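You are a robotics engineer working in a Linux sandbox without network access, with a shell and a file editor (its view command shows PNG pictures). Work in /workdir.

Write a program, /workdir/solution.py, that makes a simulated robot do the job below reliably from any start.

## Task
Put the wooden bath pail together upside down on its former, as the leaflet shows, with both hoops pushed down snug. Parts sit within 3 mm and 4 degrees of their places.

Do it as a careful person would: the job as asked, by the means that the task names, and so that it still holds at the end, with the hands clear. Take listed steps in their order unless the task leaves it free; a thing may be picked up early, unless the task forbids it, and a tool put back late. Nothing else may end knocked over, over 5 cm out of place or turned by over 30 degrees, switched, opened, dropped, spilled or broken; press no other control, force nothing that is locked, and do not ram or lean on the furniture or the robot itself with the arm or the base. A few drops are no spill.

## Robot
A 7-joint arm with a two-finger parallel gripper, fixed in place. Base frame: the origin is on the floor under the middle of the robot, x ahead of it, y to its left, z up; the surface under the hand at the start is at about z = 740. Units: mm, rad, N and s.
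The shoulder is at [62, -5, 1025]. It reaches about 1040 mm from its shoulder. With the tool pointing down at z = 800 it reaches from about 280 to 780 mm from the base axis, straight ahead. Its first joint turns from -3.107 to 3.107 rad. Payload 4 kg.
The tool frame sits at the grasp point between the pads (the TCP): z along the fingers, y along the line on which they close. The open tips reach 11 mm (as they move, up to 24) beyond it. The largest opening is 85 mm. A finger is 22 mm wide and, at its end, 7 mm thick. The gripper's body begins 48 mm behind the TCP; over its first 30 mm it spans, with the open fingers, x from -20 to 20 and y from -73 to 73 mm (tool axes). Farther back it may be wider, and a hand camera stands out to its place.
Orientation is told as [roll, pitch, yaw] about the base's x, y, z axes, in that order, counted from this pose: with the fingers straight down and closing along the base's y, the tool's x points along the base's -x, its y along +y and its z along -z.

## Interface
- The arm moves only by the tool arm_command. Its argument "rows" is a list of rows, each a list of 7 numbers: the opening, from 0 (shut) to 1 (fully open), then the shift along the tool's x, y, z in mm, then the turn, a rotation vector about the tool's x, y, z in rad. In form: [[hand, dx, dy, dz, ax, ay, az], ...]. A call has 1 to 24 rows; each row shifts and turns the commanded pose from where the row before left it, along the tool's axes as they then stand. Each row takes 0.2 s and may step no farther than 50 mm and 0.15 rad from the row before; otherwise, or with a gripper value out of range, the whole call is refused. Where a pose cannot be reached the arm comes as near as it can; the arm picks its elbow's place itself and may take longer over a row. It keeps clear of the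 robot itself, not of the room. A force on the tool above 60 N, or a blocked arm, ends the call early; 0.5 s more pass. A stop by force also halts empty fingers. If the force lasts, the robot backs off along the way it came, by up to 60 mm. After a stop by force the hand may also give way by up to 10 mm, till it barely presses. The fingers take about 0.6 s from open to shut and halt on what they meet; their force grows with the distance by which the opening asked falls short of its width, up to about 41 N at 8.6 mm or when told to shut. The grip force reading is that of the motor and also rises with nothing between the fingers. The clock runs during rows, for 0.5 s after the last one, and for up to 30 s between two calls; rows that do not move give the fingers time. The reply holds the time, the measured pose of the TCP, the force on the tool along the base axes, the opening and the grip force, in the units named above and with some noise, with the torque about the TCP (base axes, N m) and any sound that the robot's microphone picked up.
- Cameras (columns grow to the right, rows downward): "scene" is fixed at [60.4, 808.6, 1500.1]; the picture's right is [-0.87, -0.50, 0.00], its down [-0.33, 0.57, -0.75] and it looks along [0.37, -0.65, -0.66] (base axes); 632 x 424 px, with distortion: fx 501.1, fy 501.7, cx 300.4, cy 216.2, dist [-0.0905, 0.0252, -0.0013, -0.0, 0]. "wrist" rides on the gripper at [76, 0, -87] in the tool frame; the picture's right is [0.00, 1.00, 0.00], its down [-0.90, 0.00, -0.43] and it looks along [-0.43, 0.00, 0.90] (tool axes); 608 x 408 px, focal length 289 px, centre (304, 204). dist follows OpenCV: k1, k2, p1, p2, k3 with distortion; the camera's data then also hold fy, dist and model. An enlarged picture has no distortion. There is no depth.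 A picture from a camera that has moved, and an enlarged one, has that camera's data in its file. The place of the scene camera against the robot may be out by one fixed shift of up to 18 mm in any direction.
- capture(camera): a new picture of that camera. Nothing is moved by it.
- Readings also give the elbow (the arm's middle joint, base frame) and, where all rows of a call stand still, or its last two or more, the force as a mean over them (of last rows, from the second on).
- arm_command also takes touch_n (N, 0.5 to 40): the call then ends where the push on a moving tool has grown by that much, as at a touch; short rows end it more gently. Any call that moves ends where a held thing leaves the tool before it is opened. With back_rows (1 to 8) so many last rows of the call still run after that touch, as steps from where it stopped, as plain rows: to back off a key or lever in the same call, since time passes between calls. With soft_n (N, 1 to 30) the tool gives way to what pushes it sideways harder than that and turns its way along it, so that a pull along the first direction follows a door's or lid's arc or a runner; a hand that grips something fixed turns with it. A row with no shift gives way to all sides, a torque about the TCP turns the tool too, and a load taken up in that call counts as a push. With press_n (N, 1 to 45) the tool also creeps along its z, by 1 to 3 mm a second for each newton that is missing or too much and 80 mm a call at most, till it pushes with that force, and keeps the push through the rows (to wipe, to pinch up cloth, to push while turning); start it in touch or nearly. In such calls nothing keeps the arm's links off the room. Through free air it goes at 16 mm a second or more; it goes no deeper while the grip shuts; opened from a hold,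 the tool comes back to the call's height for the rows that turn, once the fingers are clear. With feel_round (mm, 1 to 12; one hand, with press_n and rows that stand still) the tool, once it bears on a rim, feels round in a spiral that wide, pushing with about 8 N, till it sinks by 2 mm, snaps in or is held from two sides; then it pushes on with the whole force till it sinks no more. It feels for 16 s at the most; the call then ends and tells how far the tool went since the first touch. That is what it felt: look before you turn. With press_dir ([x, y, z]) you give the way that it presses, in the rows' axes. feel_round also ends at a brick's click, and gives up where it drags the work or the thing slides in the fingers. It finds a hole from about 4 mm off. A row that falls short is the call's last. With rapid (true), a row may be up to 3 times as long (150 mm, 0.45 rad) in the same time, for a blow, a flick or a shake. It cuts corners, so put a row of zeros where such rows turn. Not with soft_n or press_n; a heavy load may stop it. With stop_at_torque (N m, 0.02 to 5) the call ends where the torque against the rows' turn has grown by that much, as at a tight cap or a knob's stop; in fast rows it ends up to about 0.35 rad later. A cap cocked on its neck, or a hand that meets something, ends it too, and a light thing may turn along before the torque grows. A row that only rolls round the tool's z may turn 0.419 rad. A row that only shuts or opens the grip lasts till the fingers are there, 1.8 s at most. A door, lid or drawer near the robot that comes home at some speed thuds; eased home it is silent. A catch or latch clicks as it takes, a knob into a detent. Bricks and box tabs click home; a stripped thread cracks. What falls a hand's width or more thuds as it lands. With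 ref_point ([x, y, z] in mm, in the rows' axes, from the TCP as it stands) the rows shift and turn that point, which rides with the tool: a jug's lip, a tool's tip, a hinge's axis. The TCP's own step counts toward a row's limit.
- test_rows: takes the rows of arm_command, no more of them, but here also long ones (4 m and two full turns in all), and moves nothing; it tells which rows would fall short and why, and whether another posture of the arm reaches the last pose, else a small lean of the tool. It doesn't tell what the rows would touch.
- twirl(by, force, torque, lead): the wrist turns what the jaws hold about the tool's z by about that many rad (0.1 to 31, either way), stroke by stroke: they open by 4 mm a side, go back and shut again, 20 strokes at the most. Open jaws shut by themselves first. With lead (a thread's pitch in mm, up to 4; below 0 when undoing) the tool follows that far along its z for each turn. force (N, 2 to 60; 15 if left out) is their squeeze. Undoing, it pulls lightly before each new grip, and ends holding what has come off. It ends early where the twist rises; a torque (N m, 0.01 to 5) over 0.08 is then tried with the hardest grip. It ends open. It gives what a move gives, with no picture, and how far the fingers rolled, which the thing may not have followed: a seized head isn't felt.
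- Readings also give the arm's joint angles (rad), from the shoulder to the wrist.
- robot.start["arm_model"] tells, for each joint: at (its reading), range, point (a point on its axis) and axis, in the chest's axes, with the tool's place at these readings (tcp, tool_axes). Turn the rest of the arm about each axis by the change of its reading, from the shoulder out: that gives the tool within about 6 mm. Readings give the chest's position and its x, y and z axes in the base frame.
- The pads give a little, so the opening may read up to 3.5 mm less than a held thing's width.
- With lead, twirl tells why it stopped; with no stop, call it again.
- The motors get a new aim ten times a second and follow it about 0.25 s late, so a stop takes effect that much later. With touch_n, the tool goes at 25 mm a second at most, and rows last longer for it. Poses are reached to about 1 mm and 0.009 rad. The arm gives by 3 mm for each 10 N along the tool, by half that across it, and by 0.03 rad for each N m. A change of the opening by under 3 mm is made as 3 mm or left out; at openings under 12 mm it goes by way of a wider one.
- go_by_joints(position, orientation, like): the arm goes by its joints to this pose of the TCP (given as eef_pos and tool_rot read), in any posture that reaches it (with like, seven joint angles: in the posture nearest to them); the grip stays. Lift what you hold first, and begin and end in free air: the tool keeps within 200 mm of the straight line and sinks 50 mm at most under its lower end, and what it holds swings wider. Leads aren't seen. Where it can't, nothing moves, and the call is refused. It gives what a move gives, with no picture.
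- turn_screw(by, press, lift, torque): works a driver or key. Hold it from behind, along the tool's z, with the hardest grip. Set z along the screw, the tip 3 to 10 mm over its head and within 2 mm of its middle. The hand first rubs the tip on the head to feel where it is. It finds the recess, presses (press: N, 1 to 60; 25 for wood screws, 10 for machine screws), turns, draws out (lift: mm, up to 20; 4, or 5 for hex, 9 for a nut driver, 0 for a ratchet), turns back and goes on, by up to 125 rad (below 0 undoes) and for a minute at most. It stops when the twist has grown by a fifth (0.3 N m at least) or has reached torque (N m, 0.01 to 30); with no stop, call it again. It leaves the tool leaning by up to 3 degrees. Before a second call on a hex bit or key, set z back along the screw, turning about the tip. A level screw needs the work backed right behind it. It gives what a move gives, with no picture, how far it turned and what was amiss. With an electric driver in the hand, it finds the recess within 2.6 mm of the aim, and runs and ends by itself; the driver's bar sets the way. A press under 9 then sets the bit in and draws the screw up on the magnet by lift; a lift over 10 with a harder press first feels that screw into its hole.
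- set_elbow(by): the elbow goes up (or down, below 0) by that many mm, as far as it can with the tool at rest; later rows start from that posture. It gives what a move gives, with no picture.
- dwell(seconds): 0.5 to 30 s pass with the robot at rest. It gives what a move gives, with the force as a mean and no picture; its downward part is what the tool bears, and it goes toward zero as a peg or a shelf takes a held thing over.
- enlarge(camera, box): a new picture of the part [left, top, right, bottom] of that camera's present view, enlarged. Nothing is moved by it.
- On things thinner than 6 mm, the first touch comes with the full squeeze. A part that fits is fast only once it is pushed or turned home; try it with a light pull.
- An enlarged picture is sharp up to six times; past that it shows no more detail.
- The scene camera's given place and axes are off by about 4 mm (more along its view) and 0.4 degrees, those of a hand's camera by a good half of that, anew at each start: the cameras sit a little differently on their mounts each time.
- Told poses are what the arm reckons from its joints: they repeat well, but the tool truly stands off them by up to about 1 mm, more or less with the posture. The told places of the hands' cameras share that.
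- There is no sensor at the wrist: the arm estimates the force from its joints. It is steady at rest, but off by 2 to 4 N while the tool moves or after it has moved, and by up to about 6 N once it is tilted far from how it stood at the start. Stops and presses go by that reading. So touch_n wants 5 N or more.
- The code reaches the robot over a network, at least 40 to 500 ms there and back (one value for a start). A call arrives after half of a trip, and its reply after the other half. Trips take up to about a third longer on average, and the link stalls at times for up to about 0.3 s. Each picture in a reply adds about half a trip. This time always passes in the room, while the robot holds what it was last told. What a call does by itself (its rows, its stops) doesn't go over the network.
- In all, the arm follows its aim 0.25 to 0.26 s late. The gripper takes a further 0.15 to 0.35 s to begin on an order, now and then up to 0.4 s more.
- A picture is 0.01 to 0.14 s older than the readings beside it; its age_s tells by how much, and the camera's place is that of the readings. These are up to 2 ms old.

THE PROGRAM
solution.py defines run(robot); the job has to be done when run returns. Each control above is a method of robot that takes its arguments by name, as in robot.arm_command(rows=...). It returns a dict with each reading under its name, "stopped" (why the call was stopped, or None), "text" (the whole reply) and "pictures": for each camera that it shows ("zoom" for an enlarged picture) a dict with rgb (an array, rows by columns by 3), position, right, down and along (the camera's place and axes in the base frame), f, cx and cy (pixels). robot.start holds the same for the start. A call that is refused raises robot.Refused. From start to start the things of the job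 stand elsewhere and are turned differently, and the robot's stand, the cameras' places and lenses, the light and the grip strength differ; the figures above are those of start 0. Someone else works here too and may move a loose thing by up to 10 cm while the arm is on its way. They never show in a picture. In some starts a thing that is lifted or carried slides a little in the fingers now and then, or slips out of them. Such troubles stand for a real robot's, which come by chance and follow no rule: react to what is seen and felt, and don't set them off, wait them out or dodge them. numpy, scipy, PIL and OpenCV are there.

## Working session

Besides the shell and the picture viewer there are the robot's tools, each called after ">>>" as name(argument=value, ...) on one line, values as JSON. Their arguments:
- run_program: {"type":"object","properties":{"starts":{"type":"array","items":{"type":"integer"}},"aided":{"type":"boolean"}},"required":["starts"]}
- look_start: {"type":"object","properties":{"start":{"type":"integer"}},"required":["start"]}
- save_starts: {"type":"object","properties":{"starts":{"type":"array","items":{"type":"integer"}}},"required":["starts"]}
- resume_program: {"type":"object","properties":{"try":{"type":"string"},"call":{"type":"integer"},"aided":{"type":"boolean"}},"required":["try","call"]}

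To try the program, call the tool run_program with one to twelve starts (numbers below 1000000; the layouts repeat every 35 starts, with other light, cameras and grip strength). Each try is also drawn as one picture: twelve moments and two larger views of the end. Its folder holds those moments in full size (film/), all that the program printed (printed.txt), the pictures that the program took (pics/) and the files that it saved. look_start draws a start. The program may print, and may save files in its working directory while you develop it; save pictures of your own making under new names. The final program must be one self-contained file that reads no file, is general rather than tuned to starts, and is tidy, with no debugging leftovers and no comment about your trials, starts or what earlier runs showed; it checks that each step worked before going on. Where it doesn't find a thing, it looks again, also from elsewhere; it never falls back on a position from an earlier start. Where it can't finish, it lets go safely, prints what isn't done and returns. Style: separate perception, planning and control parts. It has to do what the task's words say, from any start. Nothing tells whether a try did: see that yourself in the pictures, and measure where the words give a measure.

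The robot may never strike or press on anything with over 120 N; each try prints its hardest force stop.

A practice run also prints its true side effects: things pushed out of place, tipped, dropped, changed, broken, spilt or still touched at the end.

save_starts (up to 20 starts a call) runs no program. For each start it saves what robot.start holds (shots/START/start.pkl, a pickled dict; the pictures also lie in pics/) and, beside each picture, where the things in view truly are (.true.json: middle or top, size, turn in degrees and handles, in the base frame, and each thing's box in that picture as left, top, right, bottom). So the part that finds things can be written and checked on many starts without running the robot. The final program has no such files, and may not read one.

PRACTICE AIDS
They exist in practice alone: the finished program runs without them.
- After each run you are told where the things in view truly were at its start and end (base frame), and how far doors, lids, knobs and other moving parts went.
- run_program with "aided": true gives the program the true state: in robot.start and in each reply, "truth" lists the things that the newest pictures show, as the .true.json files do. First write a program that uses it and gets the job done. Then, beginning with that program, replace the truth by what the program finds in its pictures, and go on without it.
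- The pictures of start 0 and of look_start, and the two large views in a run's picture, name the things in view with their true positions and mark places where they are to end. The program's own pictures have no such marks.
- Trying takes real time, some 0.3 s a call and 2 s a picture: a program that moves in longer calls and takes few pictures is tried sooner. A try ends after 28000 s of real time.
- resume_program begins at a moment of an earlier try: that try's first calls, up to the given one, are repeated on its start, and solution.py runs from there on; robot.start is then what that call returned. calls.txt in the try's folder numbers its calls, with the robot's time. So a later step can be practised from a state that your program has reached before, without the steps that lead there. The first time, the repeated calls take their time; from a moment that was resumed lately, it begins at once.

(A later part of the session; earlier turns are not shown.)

```bash
cd /workdir && ls && ls src dev && wc -l src/*.py && cat build.sh && cat dev/trace.py
```

```text
build.sh
dev
montage.py
old
pics
runs
shots
solution.py
src
src_v1
src_v2
src_v3
start0
trace.txt
v
dev:
c1.py
c2.py
c3.py
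c4.py
colours.pkl
d1.py
ds.py
e1.py
e2.py
e3.py
e4.py
e5.py
e6.py
e7.py
e8.py
geo0.py
h1.py
hoopviews14.pkl
ih.py
l1.py
l2.py
lf.py
lf2.py
lf3.py
lib0.py
m0.npy
m1.py
m2.py
m3.py
p1.py
p2.py
p3.py
pics.py
q1.py
r7.py
r7b.py
res0.py
resume.py
rl.py
rv.py
show.py
slips.py
sm.py
st.py
sub.py
sup.py
t1.py
t10.py
t11.py
t12.py
t13.py
t2.py
t3.py
t4.py
t5.py
t6.py
t7.py
t8.py
t9.py
t_kin.py
top.py
tr.sh
trace.py
v1.py
w10.pkl
w15.pkl
w18.pkl
w19.pkl
w20.pkl
w21.pkl
w25.pkl
w26.pkl
w27.pkl
w29.pkl
w3.pkl
w33.pkl
w5.pkl
w9.pkl
x0.py

src:
a_base.py
b_kit.py
c_see.py
d_find.py
e_kin.py
f_plan.py
g_arm.py
h_job.py
   250 src/a_base.py
    78 src/b_kit.py
   196 src/c_see.py
   365 src/d_find.py
   107 src/e_kin.py
   382 src/f_plan.py
   252 src/g_arm.py
   427 src/h_job.py
  2057 total
#!/bin/bash
cd /workdir; cat src/*.py "$@" > solution.py


# ---- development trace
import pickle as _pk, time as _tm, traceback as _tb
_LOG=open('trace.txt','w'); _J=[None]; _TR=[[]]; _VIEWS=[]
np.set_printoptions(suppress=True,precision=1,linewidth=200)
def _log(*a):
    j=_J[0]; print(f"{j.arm.reading['t']:.0f}" if j else '',*a,file=_LOG,flush=True)
def _d(t):
    if t is None: return 'None'
    s=f"{t.shape.name}{t.pose.p} t{np.degrees(angle_between(t.pose.z,Z)):.1f} s{t.support:.2f}"
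    if t.shape is STAVE and _J[0].world.one(FORMER) and _J[0].world.radius(t)<95: s+=f' r{_J[0].world.radius(t):.1f}'
    if t.shape is STAVE: s+=f" y{np.degrees(bearing(t.pose.x)):.0f}"+(' up' if t.pose.x[2]>0.3 else ' hollow' if t.pose.x[2]<-0.3 else '')
    key={'stave':'pail stave','thin hoop':'thin','broad hoop':'broad','bottom':'bottom','former':'former'}.get(t.shape.name)
    c=t.pose.apply([0,0,{'thin hoop':6,'broad hoop':10,'bottom':5,'former':31}.get(t.shape.name,0)])
    T=[x for x in _TR[0] if key and key in x['name']]
    if T:
        x=min(T,key=lambda x:np.linalg.norm(c-x['centre'])); s+=f" |e{c-x['centre']} t{x['tilt']} y{x['yaw']:.0f}"
    return s
class _Robot:
    def __init__(s,r): s._r=r; s.start=r.start; s.Refused=r.Refused; s.n=0
    def __getattr__(s,k):
        f=getattr(s._r,k)
        def g(**kw):
            r=f(**kw); s.n+=1
            if r.get('truth') and r.get('pictures'): _TR[0]=r['truth']
            if r.get('stopped'): _log('  STOP',s.n,k,r['stopped'][:70],r['eef_pos'],r['contact_force'],r['grip_width'])
            if k in('set_elbow','go_by_joints'): _log('  ',k,_J[0].arm.joints.round(2).tolist(),'->',r['joint angles'])
            return r
        return g
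def _wrap(cls,name,after=None,before=None):
    f=getattr(cls,name) if cls else globals()[name]
    def g(*a,**k):
        if before: before(*a,**k)
        r=f(*a,**k)
        if after: after(r,*a,**k)
        return r
    if cls: setattr(cls,name,g)
    else: globals()[name]=g
for _c,_ns in ((Job,'lay_bottom take_round set_stave_down drag centre_bottom move_stave search_staves lay_hoop push_hoop recover look_ring_over put_back'),(Watch,'survey review locate gauge overview')):
    for _n in _ns.split(): _wrap(_c,_n,before=lambda j,*a,_n=_n,**k:_log('==',_n,'call',j.hand.robot.n,'pic',len(_VIEWS),f'cpu{_tm.process_time():.0f}'))
_wrap(Watch,'survey',after=lambda r,j:[_log('  board',_d(t)) for t in j.world.things[:3]])
_wrap(Watch,'check_former',before=lambda j,v:_log('  former',(lambda f,s:f'd{(s.pose.p-f.pose.p)[:2]} s{s.support:.2f}')(j.world.one(FORMER),fit(j.world.one(FORMER),v,(1.5,1.5,*ON_TOP_ROUND[2:]),FAR[2:],j.world.but(j.world.one(FORMER))))))
_wrap(Hand,'ease_to',after=lambda r,h,g,*a:_log('  ease',r,h.arm.pose.p-g.p,'F',h.arm.force))
_wrap(World,'put',after=lambda r,*a,**k:_log('  put',_d(r)))
_wrap(None,'find_staves',after=lambda r,*a,**k:[_log('  found',_d(t)) for t in r])
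_wrap(None,'find_in_hand',after=lambda r,h,v,o:_log('  inhand',_d(r),'d',v.tool.R.T@(r.pose.p-h.pose.p),np.degrees(v.tool.R.T@rotvec(r.pose.R@h.pose.R.T))))
_wrap(Watch,'confirm',after=lambda r,j,t:_log('  confirm',_d(t.at(r@t.pose)),'d',(r@t.pose).p-t.pose.p))
_wrap(Hand,'take',before=lambda h,t,g,*a:_log('  take',f'open{g.opening} w{g.width:.1f} cost{g.way.cost:.1f} z',(100*g.way.goal.z).round(),'at',g.held.inv().p),after=lambda r,h,*a:_log('  holding',h.load.width,h.arm.width))
_wrap(Setback,'__init__',before=lambda s,m:_log('  SETBACK',m))
_print=print
def print(*a,**k):
    if 'file' in k or not str(a[0]).startswith('Setback'): _print(*a,**k)
_wrap(Hand,'picture',after=lambda v,h,p:_VIEWS.append(dict(rgb=cv2.imencode('.png',v.colour.astype(np.uint8))[1],told=(v.told.p,v.told.R),f=v.focal,c=v.centre,w=h.arm.width,truth=_TR[0],
    cam=(h.camera.told.p,h.camera.told.R,h.camera.error.p,h.camera.error.R),load=h.load and (h.load.thing.shape.name,h.load.thing.pose.p,h.load.thing.pose.R),
    world=[(t.shape.name,t.pose.p,t.pose.R) for t in h.world.things],q=h.arm.joints)))
def run(robot):
    j=Job(_Robot(robot)); _J[0]=j
    try: j.run()
    except Exception: _log(_tb.format_exc()); print(_tb.format_exc()[-600:])
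    _pk.dump(_VIEWS,open('views.pkl','wb')); print('t',round(j.arm.reading['t']),'calls',j.hand.robot.n,'pics',len(_VIEWS),'cpu',round(_tm.process_time()))
```

```bash
cd /workdir && cat src/h_job.py
```

```text
# =============================================================================================
# The job: keeping track of the things
# =============================================================================================

TABLE_MIDDLE, TABLE_HALF = np.array([580.0, 80.0]), np.array([280.0, 560.0])    # where things are sought


class Watch:
    """Takes pictures, and keeps the world up to date with what they show."""

    def __init__(self, hand, world):
        self.hand, self.world = hand, world
        self.overviews = 0
        self.searches = 0       # for staves, one after another
        self.unfound = 0        # how many staves the last search left missing
        self.fresh = []         # the staves that have just been seen from close by

    missing = property(lambda self: STAVES - len(self.world.all(STAVE)))

    def overview(self):
        """Views of the whole table, from other places each time."""
        aside = 70 * heading(2.4 * self.overviews) * (self.overviews > 0)
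        self.overviews += 1
        spots = sorted([(560, 320, 750), (560, -170, 750)], key=lambda spot: abs(spot[1] - self.hand.arm.pose.p[1]))
        return [view for spot in spots for view in self.hand.look(spot + aside, 330, 480, 2, deg(16))]

    def survey(self):
        """Finds the former, the boards, the bottom and the hoops anywhere on the table."""
        world, views = self.world, self.overview()
        former = find_former(views, TABLE_MIDDLE, TABLE_HALF)
        if former.support > 0.2:
            close = self.hand.look(former.pose.apply(60 * Z), 112, 290, 5)
            former = fit(former, close + views, ON_TOP_ROUND, (9, *FAR, 0.7), calibrate=True)
        found = [former]
        for shape in (RACK, TRAY):
            found.append(find_board(shape, views, TABLE_MIDDLE, TABLE_HALF, found))
        for thing, sure in zip(found, (SURE_FORMER, SURE_BOARD, SURE_BOARD)):
            if thing.support < sure:
                self.hand.camera.error = Pose()
                raise Setback(f"the {thing.shape.name} is not found")
        world.things = found
        for shape in (BOTTOM, THIN_HOOP, BROAD_HOOP):
            self.seek_round(shape, views, TABLE_MIDDLE, TABLE_HALF)

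    def check_former(self, views):
        """Notes where the former stands, and seeks it if the views do not show it where it was."""
        world, former = self.world, self.world.one(FORMER)
        whole = len(world.seated()) == STAVES
        guess = Thing(PAIL if whole else FORMER, former.pose)
        others = world.but(former, *(world.all(STAVE) if whole else ()))
        seen = fit(guess, views, (1.5, 1.5, *ON_TOP_ROUND[2:]), FAR[2:], others)
        if seen.support < SURE_FORMER or seen.pose.gap(former.pose)[0] > 3:
            views = self.hand.look(former.pose.apply(40 * Z), 210, 380, 3)
            seen = best_of([fit(guess, views, ON_TOP_ROUND, FAR, others), find_former(views, former.pose.p[:2], 130)])
            if seen.support < SURE_FORMER:
                raise Setback("the former is not found")
        shift = world.off_centre(seen)
        world.shift_former(shift)
        if np.linalg.norm(shift) > 3 and world.in_groove() and not world.hooped():
            raise Setback("the former has been moved with staves on it")

    def seek_round(self, shape, views, middle, half):
        """Notes the bottom or a hoop if the views show it."""
        world = self.world
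        world.forget(world.one(shape))
        thing = find_round(shape, views, middle, half, world.things)
        return world.put(thing) if thing.support > 0.3 else None

    def locate(self, shape):
        """The bottom or a hoop, seen from close by; it is sought farther off if it is not where it was."""
        world = self.world
        for _ in range(2):
            thing = world.one(shape) or self.seek_round(shape, self.overview(), TABLE_MIDDLE, TABLE_HALF)
            if thing is None:
                break
            views = self.hand.look(thing.pose.p + 10 * Z, 115, 290, 3)
            seen = fit_round(thing, views, world.but(thing))
            if seen.support > SURE_ROUND:
                return world.put(seen)
            self.seek_round(shape, views, thing.pose.p[:2], 110)
        raise Setback(f"the {shape.name} is not found")

    def gauge(self, *shapes):
        """Measures from the side how these hoops sit on the pail."""
        world = self.world
        views = self.hand.look(world.on_former(0, 0, 50).p, 100, 270, 3, deg(50), (0.85, 1))
        self.check_former(views)
        for shape in shapes:
            hoop = find_on_pail(shape, views, world.one(FORMER))
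            if hoop.support < SURE_ROUND:
                self.locate(shape)
                raise Setback(f"the {shape.name} is not round the staves")
            world.put(hoop)
        return views

    def review(self, middle, radius, count=3, guesses=()):
        """Checks the staves about a place against new views, and looks for those that are missing."""
        world = self.world
        views = self.hand.look((*middle[:2], 775), radius + 50, 230 + radius, count, deg(24))

        def near(thing, more=0):
            return np.linalg.norm((thing.pose.p - middle)[:2]) < radius + more

        rack = world.one(RACK)
        if near(rack, 160):
            world.put(find_board_again(rack, views, world.but(rack)))
        for stave in filter(near, world.all(STAVE)):
            world.forget(stave)
            seen = find_again(stave, views, world.things)
            if seen:
                world.put(seen)
        if self.missing and near(world.one(FORMER), STAVE_RADIUS):
            guesses = [*guesses, *filter(near, guess_on_former(views, world))]
        if self.missing:
            world.things += find_staves(views, middle[:2], radius, self.missing, world.obstacles(), guesses)
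        world.align()
        self.fresh = list(filter(near, world.all(STAVE))) if radius < 100 else []

    def search_staves(self):
        """Looks for missing staves: on the rack, then all over the table, then at its parts from closer by."""
        world, rack = self.world, self.world.one(RACK)
        self.searches += 1
        if self.missing > 2:
            self.review(rack.pose.apply((-20, -50, 0)), 200, 4, [Thing(STAVE, rack.pose @ place) for place in RACK_PLACES])
        if self.missing:
            views = self.overview()
            for guess in find_staves(views, TABLE_MIDDLE, TABLE_HALF, self.missing, world.obstacles(), (), LIKELY_STAVE):
                if self.missing:
                    self.review(guess.pose.p, 65, 3, [guess])
        spots = [TABLE_MIDDLE + TABLE_HALF * [x, y] for x in (-0.5, 0.3) for y in (-0.4, 0, 0.4, 0.8)]
        for spot in [world.one(FORMER).pose.p[:2], *sorted(spots, key=lambda spot: np.linalg.norm(spot - rack.pose.p[:2]))]:
            if self.missing:
                self.review(np.r_[spot, TABLE_Z], 150, 4)
        self.unfound = self.missing

    def confirm(self, thing):
        """From the hand's place over the thing: by how much it lies off where it was believed to be."""
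        view = self.hand.picture(thing.pose.apply(thing.shape.skin))
        slack = (2, 2, 0.3, 0.02, 0.02, 0.04) if thing.shape is STAVE else (1, 1, 0.2, 0.003, 0.003, 1e-5)
        seen = fit(thing, [view], slack, FAR[2:], self.world.but(thing))
        distance, turn = seen.pose.gap(thing.pose)
        if seen.support < 0.35 or distance > 3.5 or turn > deg(5):
            raise Setback(f"the {thing.shape.name} is not where it was")
        return seen.pose @ thing.pose.inv()

    def check_load(self, over_former):
        """Sees how the held thing sits in the fingers, and where the former is if the hand is over that."""
        hand, held = self.hand, self.hand.held
        view = hand.picture(held.pose.apply(held.shape.skin))
        seen = find_in_hand(held, view, self.world.things)
        if seen.support < SURE_HELD[held.shape]:
            raise Setback(f"the {held.shape.name} is not seen in the fingers")
        hand.load.thing = seen.at(view.tool.inv() @ seen.pose)
        if over_former:
            view = hand.picture(self.world.one(FORMER).pose.apply(FORMER.skin))
            view.load = [seen]
            self.check_former([view])

    def check_seat(self, stave):
        """From the hand's place over a stave that was just put in the groove, and from a step to the side:
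        whether it stands at its place."""
        world, hand = self.world, self.hand
        views = [hand.picture(stave.pose.apply(STAVE.skin))]
        aside = hand.arm.aim.shifted(75 * stave.pose.x)
        if not hand.planner.reachable([Way([aside, aside])]):
            aside = hand.arm.aim.shifted(-60 * stave.pose.x)
        hand.move((FAST, aside), (FAST, aside))
        views.append(hand.picture(stave.pose.apply(STAVE.skin)))
        others = world.but(stave)
        stave = world.put(judged(fit(stave, views, (3, 3, 3, 0.06, 0.06, 0.06), FAR[2:], others), views, others), stave)
        return stave.support > 0.6 and stave in world.seated().values()


# =============================================================================================
# The job: its steps and their order
# =============================================================================================

MOST_STEPS, MOST_SETBACKS, MOST_SEARCHES = 160, 30, 3


def need(plan, what):
    if plan is None:
        raise Setback(f"there is no way to {what}")
    return plan


class Job:
    """Does the next step that is still open, as long as there is one."""

    def __init__(self, robot):
        self.world = World()
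        self.hand = Hand(robot, self.world)
        self.arm, self.planner, self.watch = self.hand.arm, self.hand.planner, Watch(self.hand, self.world)
        self.doubts = []            # places where things may no longer be as believed
        self.ring_seen = False      # whether all the staves have been looked over on the former
        self.pushes = dict.fromkeys(HOOP_SEATS, 0)

    def pick(self, thing, grip):
        self.arm.opening = grip.opening
        self.hand.travel(grip.way)
        self.hand.take(thing, grip, self.watch.confirm(thing))

    def carry(self, plan, early=3.5):
        """Brings the load along the way that plan() gives, after a look at it from the way's first pose."""
        hand = self.hand
        for _ in range(3):
            way = plan()
            hand.travel(way)
            self.watch.check_load(self.world.radius(hand.held) < 100)
            way = plan()
            if way.poses[0].gap(self.arm.aim)[0] < 25:
                break
        hand.travel(way)
        hand.descend(way, early)
        return way

    def take_round(self, shape):
        thing = self.watch.locate(shape)
        if self.on_top(thing) if shape is BOTTOM else self.world.round_staves(thing):
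            return
        if shape is BOTTOM:
            self.world.put(Thing(PEDESTAL, Pose(thing.pose.p)))
        grips = self.planner.free_grips((bottom_grips if shape is BOTTOM else hoop_grips)(thing), self.world.obstacles(thing))
        self.pick(thing, need(next(grips, None), f"take the {shape.name}"))

    # The bottom

    def on_top(self, bottom):
        return abs(self.world.height(bottom) - FORMER_TOP) < 4 and self.world.radius(bottom) < 70

    def lay_bottom(self):
        world, hand = self.world, self.hand
        way = self.carry(lambda: need(self.planner.first_free(bottom_ways(world, hand.load.thing.pose), hand_points(22),
                                                              world.obstacles(), 0.3), "lay the bottom down"))
        world.put(hand.held)
        hand.release(22, self.arm.aim.shifted(-35 * way.goal.z))
        self.watch.locate(BOTTOM)

    def centre_bottom(self):
        world, hand = self.world, self.hand
        bottom = world.one(BOTTOM)
        way = need(self.planner.first_free(centring_ways(world, bottom), hand_points(40), world.obstacles(bottom), 1.0),
                   "centre the bottom")
        self.arm.opening = 40
        hand.travel(way)
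        self.watch.confirm(bottom)
        hand.descend(way)
        back = way.goal.towards(way.poses[1], 0.6)
        hand.move((SLOW, back), (STEADY, hand.raised(back)))
        world.put(bottom.at(bottom.pose.shifted(-world.off_centre(bottom))))
        self.watch.locate(BOTTOM)

    # The staves

    def move_stave(self):
        """Picks up the handiest stave, or drags one that cannot be gripped where it lies."""
        choice = self.planner.next_stave()
        if choice is None:
            self.world.forget(*self.world.loose())
        stave, plan = need(choice, "take a stave")
        if stave.pose.z[2] < 0.995 and stave not in self.watch.fresh:
            self.watch.review(stave.pose.p, 65)
            return
        self.watch.fresh, self.watch.searches, self.ring_seen = [], 0, False
        if isinstance(plan, Grip):
            self.pick(stave, plan)
        else:
            self.drag(stave, plan)

    def drag(self, stave, way):
        arm, hand = self.arm, self.hand
        _, near, touch, end = way.poses
        arm.opening = 12
        hand.travel(way)
        self.watch.confirm(stave)
        hand.move((STEADY, near))
        hand.ease_to(touch.shifted(-1.5 * Z))
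        arm.move((SLOW, arm.aim.shifted(end.p - touch.p)), press_n=8, press_dir=(-Z @ touch.R).tolist())
        arm.aim = arm.pose
        hand.move((STEADY, hand.raised(arm.aim)))
        self.world.put(stave.at(stave.pose.shifted(end.p - touch.p)), stave)
        self.watch.review(end.p, 85)

    def set_stave_down(self):
        world, hand, load = self.world, self.hand, self.hand.load
        way = self.carry(lambda: need(self.planner.setting_down(load.thing.pose, load.grip.opening, not self.doubts),
                                      "set the stave down"), 8)
        placed = hand.held
        if world.radius(placed) > 90:
            world.put(placed)
            hand.release(load.grip.opening, way.goal.shifted(-45 * way.goal.z))
            self.watch.review(placed.pose.p, 50)
            return
        if self.arm.pose.p[2] > way.goal.p[2] + 2.2:
            self.watch.check_load(False)
            placed = hand.held
            if world.height(placed) > 52:
                raise Setback("the stave has not gone down into the groove")
        placed = world.put(placed.at(placed.pose.shifted(Z * (50 - world.height(placed)))))
        hand.release(15, way.goal.shifted(-24 * way.goal.z))
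        self.arm.opening = 45
        hand.move((STEADY, way.goal.shifted(75 * Z)), (STEADY, way.goal.shifted(75 * Z)))
        if not self.watch.check_seat(placed):
            self.planner.mishaps.append(way.goal)
            self.watch.review(placed.pose.p, 65)

    def search_staves(self):
        self.watch.search_staves()
        if self.watch.missing and not self.world.loose():
            raise Setback("a stave is not found")

    def look_ring_over(self):
        self.watch.review(self.world.one(FORMER).pose.p, 100, 4)
        self.ring_seen = True

    # The hoops

    def lay_hoop(self):
        world, hand, load = self.world, self.hand, self.hand.load
        shape = load.thing.shape
        self.carry(lambda: need(self.planner.first_free(hoop_ways(world, load.thing.pose), hand_points(14),
                                                        world.obstacles(*world.all(STAVE)), 0.3), f"lay the {shape.name} on"))
        world.put(Thing(shape, world.on_former(0, 0, HOOP_SEATS[shape])))
        hand.release(14, self.arm.aim.shifted(20 * Z))
        self.pushes[shape] = 0

    def push_hoop(self, shape):
        """Pushes the hoop down at three places, the highest first; harder each time that it is needed."""
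        world, hand = self.world, self.hand
        if not self.pushes[shape]:
            self.watch.gauge(shape)
        hoop = world.one(shape)
        self.pushes[shape] += 1
        top = min(world.height(hoop), HOOP_SEATS[shape]) + shape.bounds[1][2] - self.pushes[shape]
        others = world.obstacles(hoop, *world.all(STAVE))
        self.arm.opening = 0
        for angle in bearing(hoop.pose.z) + deg([180, 60, 300]):
            way = need(self.planner.first_free(pushing_ways(world, hoop, angle, top), hand_points(0), others, 0.3),
                       f"push the {shape.name} down")
            hand.travel(way)
            hand.descend(Way(way.poses[:-1]))
            hand.ease_to(way.goal, min(8 + 6 * self.pushes[shape], 30))
            hand.move((2 * SLOW, way.poses[1]), (STEADY, way.poses[0]))
        self.watch.gauge(*(shape for shape, pushes in self.pushes.items() if pushes))
        if not self.snug(shape):
            raise Setback(f"the {shape.name} is not down yet")

    def snug(self, shape):
        hoop = self.world.one(shape)
        return (self.pushes[shape] and self.world.height(hoop) < HOOP_SEATS[shape] + 1.5
                and angle_between(hoop.pose.z, Z) < deg(2))

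    # Deciding

    def next_step(self):
        """What is still to do, and the action that goes towards it if there is one; None once the pail is done."""
        world, watch, load = self.world, self.watch, self.hand.load
        if not world.things:
            return "finding the parts", watch.survey
        if load and load.setbacks > 2:
            return f"the {load.thing.shape.name}", self.put_back
        if load:
            shape = load.thing.shape
            return f"the {shape.name}", {BOTTOM: self.lay_bottom, STAVE: self.set_stave_down}.get(shape, self.lay_hoop)
        if self.doubts:
            return "the staves", lambda: watch.review(self.doubts.pop(), 130)
        watch.unfound = min(watch.unfound, watch.missing)
        if watch.missing > watch.unfound or watch.missing and not world.loose():
            return "the staves", self.search_staves if watch.searches < MOST_SEARCHES else None
        bottom = world.one(BOTTOM)
        if bottom is None or not self.on_top(bottom):
            return "the bottom", lambda: self.take_round(BOTTOM)
        if world.radius(bottom) > 1.2 and not world.seated():
            return "the bottom", self.centre_bottom
        if world.loose():
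            return "the staves", self.move_stave
        if not self.ring_seen:
            return "the staves", self.look_ring_over
        for shape in HOOP_SEATS:
            hoop = world.one(shape)
            if hoop is None or not world.round_staves(hoop):
                return f"the {shape.name}", lambda: self.take_round(shape)
            if not self.snug(shape):
                return f"the {shape.name}", lambda: self.push_hoop(shape)
        return None

    def put_back(self):
        self.doubts.append(self.hand.load.origin.p)
        self.hand.put_back()

    def recover(self):
        """Backs off to free air after a setback, and notes that things may have moved about there."""
        arm, hand = self.arm, self.hand
        self.planner.mishaps.append(hand.goal)
        if hand.load:
            hand.load.setbacks += 1
        if self.world.things and not self.ring_seen and (not hand.load or hand.load.thing.shape is STAVE):
            self.doubts = [place for place in self.doubts if np.linalg.norm(place - arm.aim.p) > 100] + [arm.aim.p]
        self.ring_seen = self.ring_seen and (self.world.hooped() or bool(hand.load))
        back = arm.aim if hand.load else arm.aim.shifted(-20 * arm.aim.z)
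        arm.move((2 * SLOW, back), (STEADY, hand.raised(back)))
        arm.untwist()

    def run(self):
        setbacks = 0
        self.arm.untwist()
        for _ in range(MOST_STEPS):
            step = self.next_step()
            if step is None or step[1] is None or setbacks == MOST_SETBACKS:
                break
            try:
                step[1]()
            except Setback as setback:
                print(f"Setback with {step[0]}: {setback}")
                setbacks += 1
                self.recover()
        if self.hand.load:
            with suppress(Setback):
                self.hand.put_back()
        self.arm.move((STEADY, self.hand.raised(self.arm.aim).shifted(40 * Z)))
        print("The pail is together." if step is None else f"Not done: {step[0]} and what comes after.")


def run(robot):
    Job(robot).run()
```

```bash
cd /workdir && ./build.sh dev/trace.py && python -c "import solution" && cp -r src src_v4
```

```text
(no output)
```

>>> run_program(starts=[17,29,23,24,28,30,31,34,12,14], aided=true)

```text
start 17: the program ran to its end; ended at 1800 s after 681 calls; force stops 0; side effects: pail stave1 on the floor; picture: runs/024_start17/film.png
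truly, at the start (base frame, mm): pail former middle [570.0, -3.0, 789.0], turned -88.0 degrees; pail bottom middle [468.0, -249.0, 791.0], turned -95.0 degrees; pail stave middle [419.0, 436.0, 796.0], turned 180.0 degrees; pail stave middle [419.0, 373.0, 796.0], turned 180.0 degrees; pail stave middle [419.0, 310.0, 796.0], turned 180.0 degrees; pail stave middle [419.0, 247.0, 796.0], turned 180.0 degrees; pail stave middle [419.0, 184.0, 796.0], turned 180.0 degrees; pail stave middle [479.0, 436.0, 796.0], turned 180.0 degrees; pail stave middle [562.0, 416.0, 752.0], turned -76.0 degrees; pail stave middle [479.0, 310.0, 796.0], turned 180.0 degrees; pail stave middle [479.0, 247.0, 796.0], turned 180.0 degrees; pail stave middle [479.0, 184.0, 796.0], turned 180.0 degrees; thin copper hoop middle [621.0, 270.0, 752.0], turned -90.0 degrees; broad copper hoop middle [657.0, -323.0, 756.0], turned -174.0 degrees; stave rack middle [555.0, 310.0, 758.0], turned -90.0 degrees
truly, at the end (base frame, mm): pail former middle [570.0, -3.0, 789.0], turned -88.0 degrees; pail bottom middle [571.0, -3.0, 843.0], turned -85.0 degrees; pail stave middle [495.0, 23.0, 808.0], turned 162.0 degrees; pail stave middle [306.0, 533.0, 6.0], turned 55.0 degrees; pail stave middle [571.0, 77.0, 808.0], turned 90.0 degrees; pail stave middle [646.0, 21.0, 808.0], turned 19.0 degrees; pail stave middle [617.0, -67.0, 808.0], turned -54.0 degrees; pail stave middle [525.0, 62.0, 808.0], turned 126.0 degrees; pail stave middle [495.0, -26.0, 808.0], turned -163.0 degrees; pail stave middle [617.0, 61.0, 808.0], turned 54.0 degrees; pail stave middle [646.0, -28.0, 808.0], turned -18.0 degrees; pail stave middle [569.0, -82.0, 808.0], turned -91.0 degrees; thin copper hoop middle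 [621.0, 270.0, 752.0], turned -90.0 degrees; broad copper hoop middle [657.0, -323.0, 756.0], turned -174.0 degrees; hoop board middle [548.0, -301.0, 763.0], turned -95.0 degrees
Not done: the staves and what comes after.
t 1800 calls 681 pics 264 cpu 510

start 29: the program ran to its end; ended at 1094 s after 586 calls; force stops 0; side effects: none; picture: runs/024_start29/film.png
truly, at the start (base frame, mm): pail former middle [570.0, 165.0, 789.0], turned -90.0 degrees; pail bottom middle [457.0, -103.0, 791.0], turned -94.0 degrees; pail stave middle [524.0, 613.0, 752.0], turned -79.0 degrees; pail stave middle [405.0, 535.0, 796.0], turned -179.0 degrees; pail stave middle [406.0, 472.0, 796.0], turned -179.0 degrees; pail stave middle [611.0, 410.0, 762.0], turned 35.0 degrees; pail stave middle [408.0, 346.0, 796.0], turned -179.0 degrees; pail stave middle [464.0, 599.0, 796.0], turned -179.0 degrees; pail stave middle [527.0, 525.0, 757.0], turned 62.0 degrees; pail stave middle [466.0, 473.0, 796.0], turned -179.0 degrees; pail stave middle [467.0, 410.0, 796.0], turned -179.0 degrees; pail stave middle [513.0, 345.0, 752.0], turned 85.0 degrees; thin copper hoop middle [676.0, 439.0, 752.0], turned 90.0 degrees; broad copper hoop middle [681.0, -131.0, 756.0], turned 97.0 degrees; stave rack middle [542.0, 474.0, 758.0], turned -89.0 degrees
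truly, at the end (base frame, mm): pail former middle [570.0, 165.0, 789.0], turned -90.0 degrees; pail bottom middle [570.0, 165.0, 843.0], turned -84.0 degrees; pail stave middle [495.0, 142.0, 809.0], turned -163.0 degrees; pail stave middle [617.0, 228.0, 808.0], turned 53.0 degrees; pail stave middle [645.0, 188.0, 808.0], turned 17.0 degrees; pail stave middle [525.0, 229.0, 808.0], turned 125.0 degrees; pail stave middle [570.0, 86.0, 809.0], turned -90.0 degrees; pail stave middle [571.0, 244.0, 808.0], turned 89.0 degrees; pail stave middle [495.0, 190.0, 808.0], turned 161.0 degrees; pail stave middle [645.0, 140.0, 808.0], turned -18.0 degrees; pail stave middle [616.0, 101.0, 808.0], turned -54.0 degrees; pail stave middle [523.0, 102.0, 808.0], turned -127.0 degrees; thin copper hoop middle [570.0, 165.0, 784.0], turned 0.0 degrees; broad copper hoop middle [570.0, 165.0, 832.0], turned -173.0 degrees; hoop board middle [539.0, -153.0, 763.0], turned -94.0 degrees; bath pail leaflet middle [918.0, 208.0, 873.0], turned -82.0 degrees
The pail is together.
t 1094 calls 586 pics 165 cpu 90

start 23: the program ran to its end; ended at 851 s after 444 calls; force stops 0; side effects: none; picture: runs/024_start23/film.png
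truly, at the start (base frame, mm): pail former middle [555.0, 61.0, 789.0], turned -92.0 degrees; pail bottom middle [486.0, -236.0, 791.0], turned -92.0 degrees; pail stave middle [412.0, 492.0, 796.0], turned -175.0 degrees; pail stave middle [417.0, 429.0, 796.0], turned -175.0 degrees; pail stave middle [422.0, 366.0, 796.0], turned -175.0 degrees; pail stave middle [427.0, 303.0, 796.0], turned -175.0 degrees; pail stave middle [432.0, 241.0, 796.0], turned -175.0 degrees; pail stave middle [471.0, 497.0, 796.0], turned -175.0 degrees; pail stave middle [542.0, 492.0, 752.0], turned -96.0 degrees; pail stave middle [482.0, 371.0, 796.0], turned -175.0 degrees; pail stave middle [487.0, 308.0, 796.0], turned -175.0 degrees; pail stave middle [492.0, 246.0, 796.0], turned -175.0 degrees; thin copper hoop middle [663.0, 341.0, 752.0], turned 103.0 degrees; broad copper hoop middle [646.0, -256.0, 756.0], turned -91.0 degrees; stave rack middle [557.0, 377.0, 758.0], turned -85.0 degrees
truly, at the end (base frame, mm): pail former middle [555.0, 61.0, 789.0], turned -92.0 degrees; pail bottom middle [555.0, 61.0, 843.0], turned -82.0 degrees; pail stave middle [480.0, 37.0, 808.0], turned -162.0 degrees; pail stave middle [509.0, 125.0, 808.0], turned 126.0 degrees; pail stave middle [555.0, 140.0, 808.0], turned 90.0 degrees; pail stave middle [630.0, 85.0, 808.0], turned 18.0 degrees; pail stave middle [601.0, -3.0, 808.0], turned -54.0 degrees; pail stave middle [480.0, 86.0, 808.0], turned 162.0 degrees; pail stave middle [509.0, -3.0, 808.0], turned -126.0 degrees; pail stave middle [602.0, 124.0, 808.0], turned 53.0 degrees; pail stave middle [630.0, 36.0, 808.0], turned -18.0 degrees; pail stave middle [555.0, -18.0, 808.0], turned -90.0 degrees; thin copper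 hoop middle [555.0, 61.0, 784.0], turned 102.0 degrees; broad copper hoop middle [555.0, 61.0, 832.0], turned -61.0 degrees; stave rack middle [557.0, 377.0, 758.0], turned -85.0 degrees
The pail is together.
t 851 calls 444 pics 127 cpu 38

start 24: the program ran to its end; ended at 813 s after 481 calls; force stops 0; side effects: none; picture: runs/024_start24/film.png
truly, at the start (base frame, mm): pail former middle [531.0, 101.0, 789.0], turned -83.0 degrees; pail bottom middle [446.0, -143.0, 791.0], turned -90.0 degrees; pail stave middle [416.0, 533.0, 796.0], turned -178.0 degrees; pail stave middle [417.0, 470.0, 796.0], turned -178.0 degrees; pail stave middle [419.0, 407.0, 796.0], turned -178.0 degrees; pail stave middle [421.0, 344.0, 796.0], turned -178.0 degrees; pail stave middle [423.0, 281.0, 796.0], turned -178.0 degrees; pail stave middle [567.0, 537.0, 752.0], turned -107.0 degrees; pail stave middle [477.0, 472.0, 796.0], turned -178.0 degrees; pail stave middle [479.0, 409.0, 796.0], turned -178.0 degrees; pail stave middle [481.0, 346.0, 796.0], turned -178.0 degrees; pail stave middle [483.0, 283.0, 796.0], turned -178.0 degrees; thin copper hoop middle [644.0, 381.0, 752.0], turned -78.0 degrees; broad copper hoop middle [645.0, -244.0, 756.0], turned -99.0 degrees; stave rack middle [555.0, 411.0, 758.0], turned -88.0 degrees; hoop board middle [531.0, -188.0, 763.0], turned -90.0 degrees
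truly, at the end (base frame, mm): pail former middle [531.0, 101.0, 789.0], turned -83.0 degrees; pail bottom middle [531.0, 101.0, 843.0], turned -50.0 degrees; pail stave middle [456.0, 77.0, 808.0], turned -162.0 degrees; pail stave middle [456.0, 125.0, 808.0], turned 162.0 degrees; pail stave middle [531.0, 180.0, 808.0], turned 90.0 degrees; pail stave middle [606.0, 125.0, 808.0], turned 18.0 degrees; pail stave middle [577.0, 38.0, 808.0], turned -54.0 degrees; pail stave middle [485.0, 37.0, 808.0], turned -126.0 degrees; pail stave middle [485.0, 164.0, 808.0], turned 126.0 degrees; pail stave middle [577.0, 165.0, 808.0], turned 54.0 degrees; pail stave middle [606.0, 77.0, 809.0], turned -18.0 degrees; pail stave middle [531.0, 22.0, 808.0], turned -90.0 degrees; thin copper hoop middle [531.0, 101.0, 781.0], turned -138.0 degrees; broad copper hoop middle [531.0, 101.0, 829.0], turned -29.0 degrees; stave rack middle [555.0, 411.0, 758.0], turned -88.0 degrees; hoop board middle [531.0, -188.0, 763.0], turned -90.0 degrees
The pail is together.
t 813 calls 481 pics 139 cpu 52

start 28: the program ran to its end; ended at 734 s after 430 calls; force stops 0; side effects: none; picture: runs/024_start28/film.png
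truly, at the start (base frame, mm): pail former middle [581.0, 2.0, 789.0], turned -94.0 degrees; pail bottom middle [519.0, -249.0, 791.0], turned -89.0 degrees; pail stave middle [455.0, 424.0, 796.0], turned -175.0 degrees; pail stave middle [593.0, 449.0, 752.0], turned 88.0 degrees; pail stave middle [465.0, 298.0, 796.0], turned -175.0 degrees; pail stave middle [471.0, 235.0, 796.0], turned -175.0 degrees; pail stave middle [476.0, 172.0, 796.0], turned -175.0 degrees; pail stave middle [515.0, 429.0, 796.0], turned -175.0 degrees; pail stave middle [520.0, 366.0, 796.0], turned -175.0 degrees; pail stave middle [525.0, 303.0, 796.0], turned -175.0 degrees; pail stave middle [530.0, 240.0, 796.0], turned -175.0 degrees; pail stave middle [536.0, 178.0, 796.0], turned -175.0 degrees; thin copper hoop middle [719.0, 338.0, 752.0], turned -74.0 degrees; broad copper hoop middle [699.0, -363.0, 756.0], turned -134.0 degrees
truly, at the end (base frame, mm): pail former middle [581.0, 2.0, 789.0], turned -94.0 degrees; pail bottom middle [581.0, 2.0, 843.0], turned -79.0 degrees; pail stave middle [505.0, -21.0, 808.0], turned -163.0 degrees; pail stave middle [534.0, -61.0, 808.0], turned -127.0 degrees; pail stave middle [582.0, 80.0, 808.0], turned 89.0 degrees; pail stave middle [656.0, 25.0, 808.0], turned 17.0 degrees; pail stave middle [626.0, -63.0, 808.0], turned -55.0 degrees; pail stave middle [506.0, 27.0, 808.0], turned 161.0 degrees; pail stave middle [535.0, 66.0, 808.0], turned 125.0 degrees; pail stave middle [628.0, 65.0, 808.0], turned 53.0 degrees; pail stave middle [655.0, -24.0, 808.0], turned -18.0 degrees; pail stave middle [580.0, -77.0, 808.0], turned -91.0 degrees; thin copper hoop middle [581.0, 2.0, 782.0], turned -114.0 degrees; broad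 copper hoop middle [581.0, 2.0, 832.0], turned -34.0 degrees; stave rack middle [601.0, 309.0, 758.0], turned -85.0 degrees; hoop board middle [605.0, -292.0, 763.0], turned -89.0 degrees
The pail is together.
t 734 calls 430 pics 122 cpu 36

start 30: the program ran to its end; ended at 1632 s after 667 calls; force stops 0; side effects: pail stave1 on the floor; picture: runs/024_start30/film.png
truly, at the start (base frame, mm): pail former middle [670.0, -53.0, 789.0], turned -92.0 degrees; pail bottom middle [616.0, -322.0, 791.0], turned -88.0 degrees; pail stave middle [520.0, 403.0, 796.0], turned 177.0 degrees; pail stave middle [517.0, 340.0, 796.0], turned 177.0 degrees; pail stave middle [514.0, 277.0, 796.0], turned 177.0 degrees; pail stave middle [512.0, 214.0, 796.0], turned 177.0 degrees; pail stave middle [509.0, 151.0, 796.0], turned 177.0 degrees; pail stave middle [580.0, 400.0, 796.0], turned 177.0 degrees; pail stave middle [577.0, 337.0, 796.0], turned 177.0 degrees; pail stave middle [653.0, 386.0, 752.0], turned 33.0 degrees; pail stave middle [571.0, 211.0, 796.0], turned 177.0 degrees; pail stave middle [569.0, 148.0, 796.0], turned 177.0 degrees; thin copper hoop middle [714.0, 228.0, 752.0], turned -93.0 degrees; broad copper hoop middle [745.0, -341.0, 756.0], turned -63.0 degrees
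truly, at the end (base frame, mm): pail former middle [670.0, -53.0, 789.0], turned -92.0 degrees; pail bottom middle [670.0, -54.0, 843.0], turned -58.0 degrees; pail stave middle [595.0, -28.0, 808.0], turned 162.0 degrees; pail stave middle [425.0, 233.0, 6.0], turned 133.0 degrees; pail stave middle [718.0, 10.0, 808.0], turned 54.0 degrees; pail stave middle [746.0, -30.0, 808.0], turned 18.0 degrees; pail stave middle [716.0, -117.0, 808.0], turned -54.0 degrees; pail stave middle [624.0, 11.0, 808.0], turned 126.0 degrees; pail stave middle [671.0, 25.0, 808.0], turned 90.0 degrees; pail stave middle [595.0, -77.0, 808.0], turned -162.0 degrees; pail stave middle [746.0, -78.0, 808.0], turned -18.0 degrees; pail stave middle [670.0, -133.0, 808.0], turned -90.0 degrees; thin copper hoop middle [714.0, 228.0, 752.0], turned -93.0 degrees; broad copper hoop middle [745.0, -341.0, 756.0], turned -63.0 degrees
Not done: the staves and what comes after.
t 1632 calls 667 pics 264 cpu 498

start 31: the program ran to its end; ended at 722 s after 428 calls; force stops 0; side effects: none; picture: runs/024_start31/film.png
truly, at the start (base frame, mm): pail former middle [618.0, -46.0, 789.0], turned -87.0 degrees; pail bottom middle [570.0, -282.0, 791.0], turned -89.0 degrees; pail stave middle [671.0, 373.0, 752.0], turned 106.0 degrees; pail stave middle [519.0, 323.0, 796.0], turned 180.0 degrees; pail stave middle [519.0, 260.0, 796.0], turned 180.0 degrees; pail stave middle [519.0, 197.0, 796.0], turned 180.0 degrees; pail stave middle [519.0, 134.0, 796.0], turned 180.0 degrees; pail stave middle [579.0, 386.0, 796.0], turned 180.0 degrees; pail stave middle [579.0, 323.0, 796.0], turned 180.0 degrees; pail stave middle [579.0, 260.0, 796.0], turned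 180.0 degrees; pail stave middle [579.0, 197.0, 796.0], turned 180.0 degrees; pail stave middle [579.0, 134.0, 796.0], turned 180.0 degrees; thin copper hoop middle [771.0, 211.0, 752.0], turned 146.0 degrees; broad copper hoop middle [589.0, -411.0, 756.0], turned 171.0 degrees; stave rack middle [655.0, 260.0, 758.0], turned -90.0 degrees
truly, at the end (base frame, mm): pail former middle [618.0, -46.0, 789.0], turned -87.0 degrees; pail bottom middle [618.0, -46.0, 843.0], turned -69.0 degrees; pail stave middle [571.0, -109.0, 808.0], turned -127.0 degrees; pail stave middle [544.0, -21.0, 808.0], turned 161.0 degrees; pail stave middle [619.0, 32.0, 808.0], turned 89.0 degrees; pail stave middle [694.0, -23.0, 808.0], turned 17.0 degrees; pail stave middle [663.0, -111.0, 808.0], turned -55.0 degrees; pail stave middle [543.0, -70.0, 808.0], turned -163.0 degrees; pail stave middle [573.0, 18.0, 808.0], turned 125.0 degrees; pail stave middle [666.0, 16.0, 808.0], turned 53.0 degrees; pail stave middle [693.0, -72.0, 808.0], turned -19.0 degrees; pail stave middle [617.0, -125.0, 808.0], turned -91.0 degrees; thin copper hoop middle [618.0, -46.0, 782.0], turned -174.0 degrees; broad copper hoop middle [618.0, -46.0, 831.0], turned -148.0 degrees; stave rack middle [655.0, 260.0, 758.0], turned -90.0 degrees; hoop board middle [656.0, -325.0, 763.0], turned -89.0 degrees
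The pail is together.
t 722 calls 428 pics 121 cpu 33

start 34: the program ran to its end; ended at 762 s after 439 calls; force stops 0; side effects: none; picture: runs/024_start34/film.png
truly, at the start (base frame, mm): pail former middle [487.0, 107.0, 789.0], turned -96.0 degrees; pail bottom middle [403.0, -136.0, 791.0], turned -89.0 degrees; pail stave middle [369.0, 536.0, 796.0], turned 180.0 degrees; pail stave middle [369.0, 473.0, 796.0], turned 180.0 degrees; pail stave middle [509.0, 552.0, 752.0], turned -47.0 degrees; pail stave middle [369.0, 347.0, 796.0], turned 180.0 degrees; pail stave middle [369.0, 284.0, 796.0], turned 180.0 degrees; pail stave middle [429.0, 536.0, 796.0], turned 180.0 degrees; pail stave middle [429.0, 473.0, 796.0], turned 180.0 degrees; pail stave middle [429.0, 410.0, 796.0], turned 180.0 degrees; pail stave middle [429.0, 347.0, 796.0], turned 180.0 degrees; pail stave middle [429.0, 284.0, 796.0], turned 180.0 degrees; thin copper hoop middle [613.0, 382.0, 752.0], turned -122.0 degrees; broad copper hoop middle [568.0, -254.0, 756.0], turned -162.0 degrees; hoop board middle [489.0, -179.0, 763.0], turned -89.0 degrees
truly, at the end (base frame, mm): pail former middle [487.0, 107.0, 789.0], turned -96.0 degrees; pail bottom middle [487.0, 107.0, 843.0], turned -50.0 degrees; pail stave middle [413.0, 83.0, 808.0], turned -162.0 degrees; pail stave middle [441.0, 171.0, 808.0], turned 126.0 degrees; pail stave middle [441.0, 44.0, 808.0], turned -126.0 degrees; pail stave middle [562.0, 131.0, 808.0], turned 18.0 degrees; pail stave middle [533.0, 43.0, 808.0], turned -54.0 degrees; pail stave middle [413.0, 131.0, 808.0], turned 162.0 degrees; pail stave middle [488.0, 185.0, 808.0], turned 90.0 degrees; pail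 stave middle [534.0, 170.0, 808.0], turned 54.0 degrees; pail stave middle [562.0, 82.0, 808.0], turned -18.0 degrees; pail stave middle [487.0, 28.0, 808.0], turned -90.0 degrees; thin copper hoop middle [487.0, 107.0, 780.0], turned -82.0 degrees; broad copper hoop middle [487.0, 107.0, 829.0], turned -122.0 degrees; hoop board middle [489.0, -179.0, 763.0], turned -89.0 degrees; stave rack middle [505.0, 410.0, 758.0], turned -90.0 degrees
The pail is together.
t 762 calls 439 pics 122 cpu 35

start 12: the program ran to its end; ended at 624 s after 382 calls; force stops 0; side effects: none; picture: runs/024_start12/film.png
truly, at the start (base frame, mm): pail former middle [598.0, 112.0, 789.0], turned -93.0 degrees; pail bottom middle [516.0, -129.0, 791.0], turned -87.0 degrees; pail stave middle [449.0, 531.0, 796.0], turned -178.0 degrees; pail stave middle [451.0, 468.0, 796.0], turned -178.0 degrees; pail stave middle [453.0, 405.0, 796.0], turned -178.0 degrees; pail stave middle [455.0, 342.0, 796.0], turned -178.0 degrees; pail stave middle [457.0, 280.0, 796.0], turned -178.0 degrees; pail stave middle [509.0, 533.0, 796.0], turned -178.0 degrees; pail stave middle [511.0, 470.0, 796.0], turned -178.0 degrees; pail stave middle [513.0, 407.0, 796.0], turned -178.0 degrees; pail stave middle [515.0, 344.0, 796.0], turned -178.0 degrees; pail stave middle [517.0, 281.0, 796.0], turned -178.0 degrees; thin copper hoop middle [704.0, 414.0, 752.0], turned 148.0 degrees; broad copper hoop middle [721.0, -227.0, 756.0], turned -150.0 degrees; hoop board middle [603.0, -169.0, 763.0], turned -87.0 degrees
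truly, at the end (base frame, mm): pail former middle [598.0, 112.0, 789.0], turned -93.0 degrees; pail bottom middle [598.0, 112.0, 843.0], turned -75.0 degrees; pail stave middle [551.0, 49.0, 808.0], turned -127.0 degrees; pail stave middle [523.0, 137.0, 808.0], turned 162.0 degrees; pail stave middle [598.0, 191.0, 808.0], turned 90.0 degrees; pail stave middle [673.0, 137.0, 808.0], turned 18.0 degrees; pail stave middle [644.0, 49.0, 808.0], turned -54.0 degrees; pail stave middle [523.0, 89.0, 808.0], turned -162.0 degrees; pail stave middle [552.0, 176.0, 808.0], turned 126.0 degrees; pail stave middle [645.0, 176.0, 808.0], turned 54.0 degrees; pail stave middle [673.0, 88.0, 808.0], turned -18.0 degrees; pail stave middle [598.0, 34.0, 808.0], turned -90.0 degrees; thin copper hoop middle [598.0, 112.0, 783.0], turned 57.0 degrees; broad copper hoop middle [598.0, 112.0, 831.0], turned -59.0 degrees; stave rack middle [589.0, 410.0, 758.0], turned -88.0 degrees; bath pail leaflet middle [992.0, 145.0, 873.0], turned -96.0 degrees
The pail is together.
t 624 calls 382 pics 104 cpu 24

start 14: the program ran to its end; ended at 695 s after 378 calls; force stops 0; side effects: none; picture: runs/024_start14/film.png
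truly, at the start (base frame, mm): pail former middle [517.0, 111.0, 789.0], turned -97.0 degrees; pail bottom middle [452.0, -141.0, 791.0], turned -97.0 degrees; pail stave middle [361.0, 536.0, 796.0], turned -172.0 degrees; pail stave middle [369.0, 473.0, 796.0], turned -172.0 degrees; pail stave middle [377.0, 411.0, 796.0], turned -172.0 degrees; pail stave middle [385.0, 348.0, 796.0], turned -172.0 degrees; pail stave middle [394.0, 286.0, 796.0], turned -172.0 degrees; pail stave middle [420.0, 544.0, 796.0], turned -172.0 degrees; pail stave middle [428.0, 481.0, 796.0], turned -172.0 degrees; pail stave middle [437.0, 419.0, 796.0], turned -172.0 degrees; pail stave middle [445.0, 356.0, 796.0], turned -172.0 degrees; pail stave middle [453.0, 294.0, 796.0], turned -172.0 degrees; thin copper hoop middle [601.0, 424.0, 752.0], turned -24.0 degrees; broad copper hoop middle [648.0, -251.0, 756.0], turned -30.0 degrees; hoop board middle [530.0, -196.0, 763.0], turned -97.0 degrees
truly, at the end (base frame, mm): pail former middle [517.0, 111.0, 789.0], turned -97.0 degrees; pail bottom middle [517.0, 112.0, 843.0], turned -87.0 degrees; pail stave middle [470.0, 48.0, 808.0], turned -127.0 degrees; pail stave middle [442.0, 137.0, 808.0], turned 161.0 degrees; pail stave middle [518.0, 190.0, 808.0], turned 89.0 degrees; pail stave middle [592.0, 135.0, 808.0], turned 17.0 degrees; pail stave middle [562.0, 47.0, 808.0], turned -55.0 degrees; pail stave middle [442.0, 88.0, 808.0], turned -163.0 degrees; pail stave middle [471.0, 176.0, 808.0], turned 125.0 degrees; pail stave middle [564.0, 174.0, 808.0], turned 53.0 degrees; pail stave middle [591.0, 86.0, 808.0], turned -19.0 degrees; pail stave middle [516.0, 33.0, 808.0], turned -91.0 degrees; thin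 copper hoop middle [517.0, 111.0, 780.0], turned 27.0 degrees; broad copper hoop middle [517.0, 112.0, 829.0], turned 19.0 degrees; hoop board middle [530.0, -196.0, 763.0], turned -97.0 degrees; stave rack middle [512.0, 429.0, 758.0], turned -82.0 degrees
The pail is together.
t 695 calls 378 pics 104 cpu 24
```

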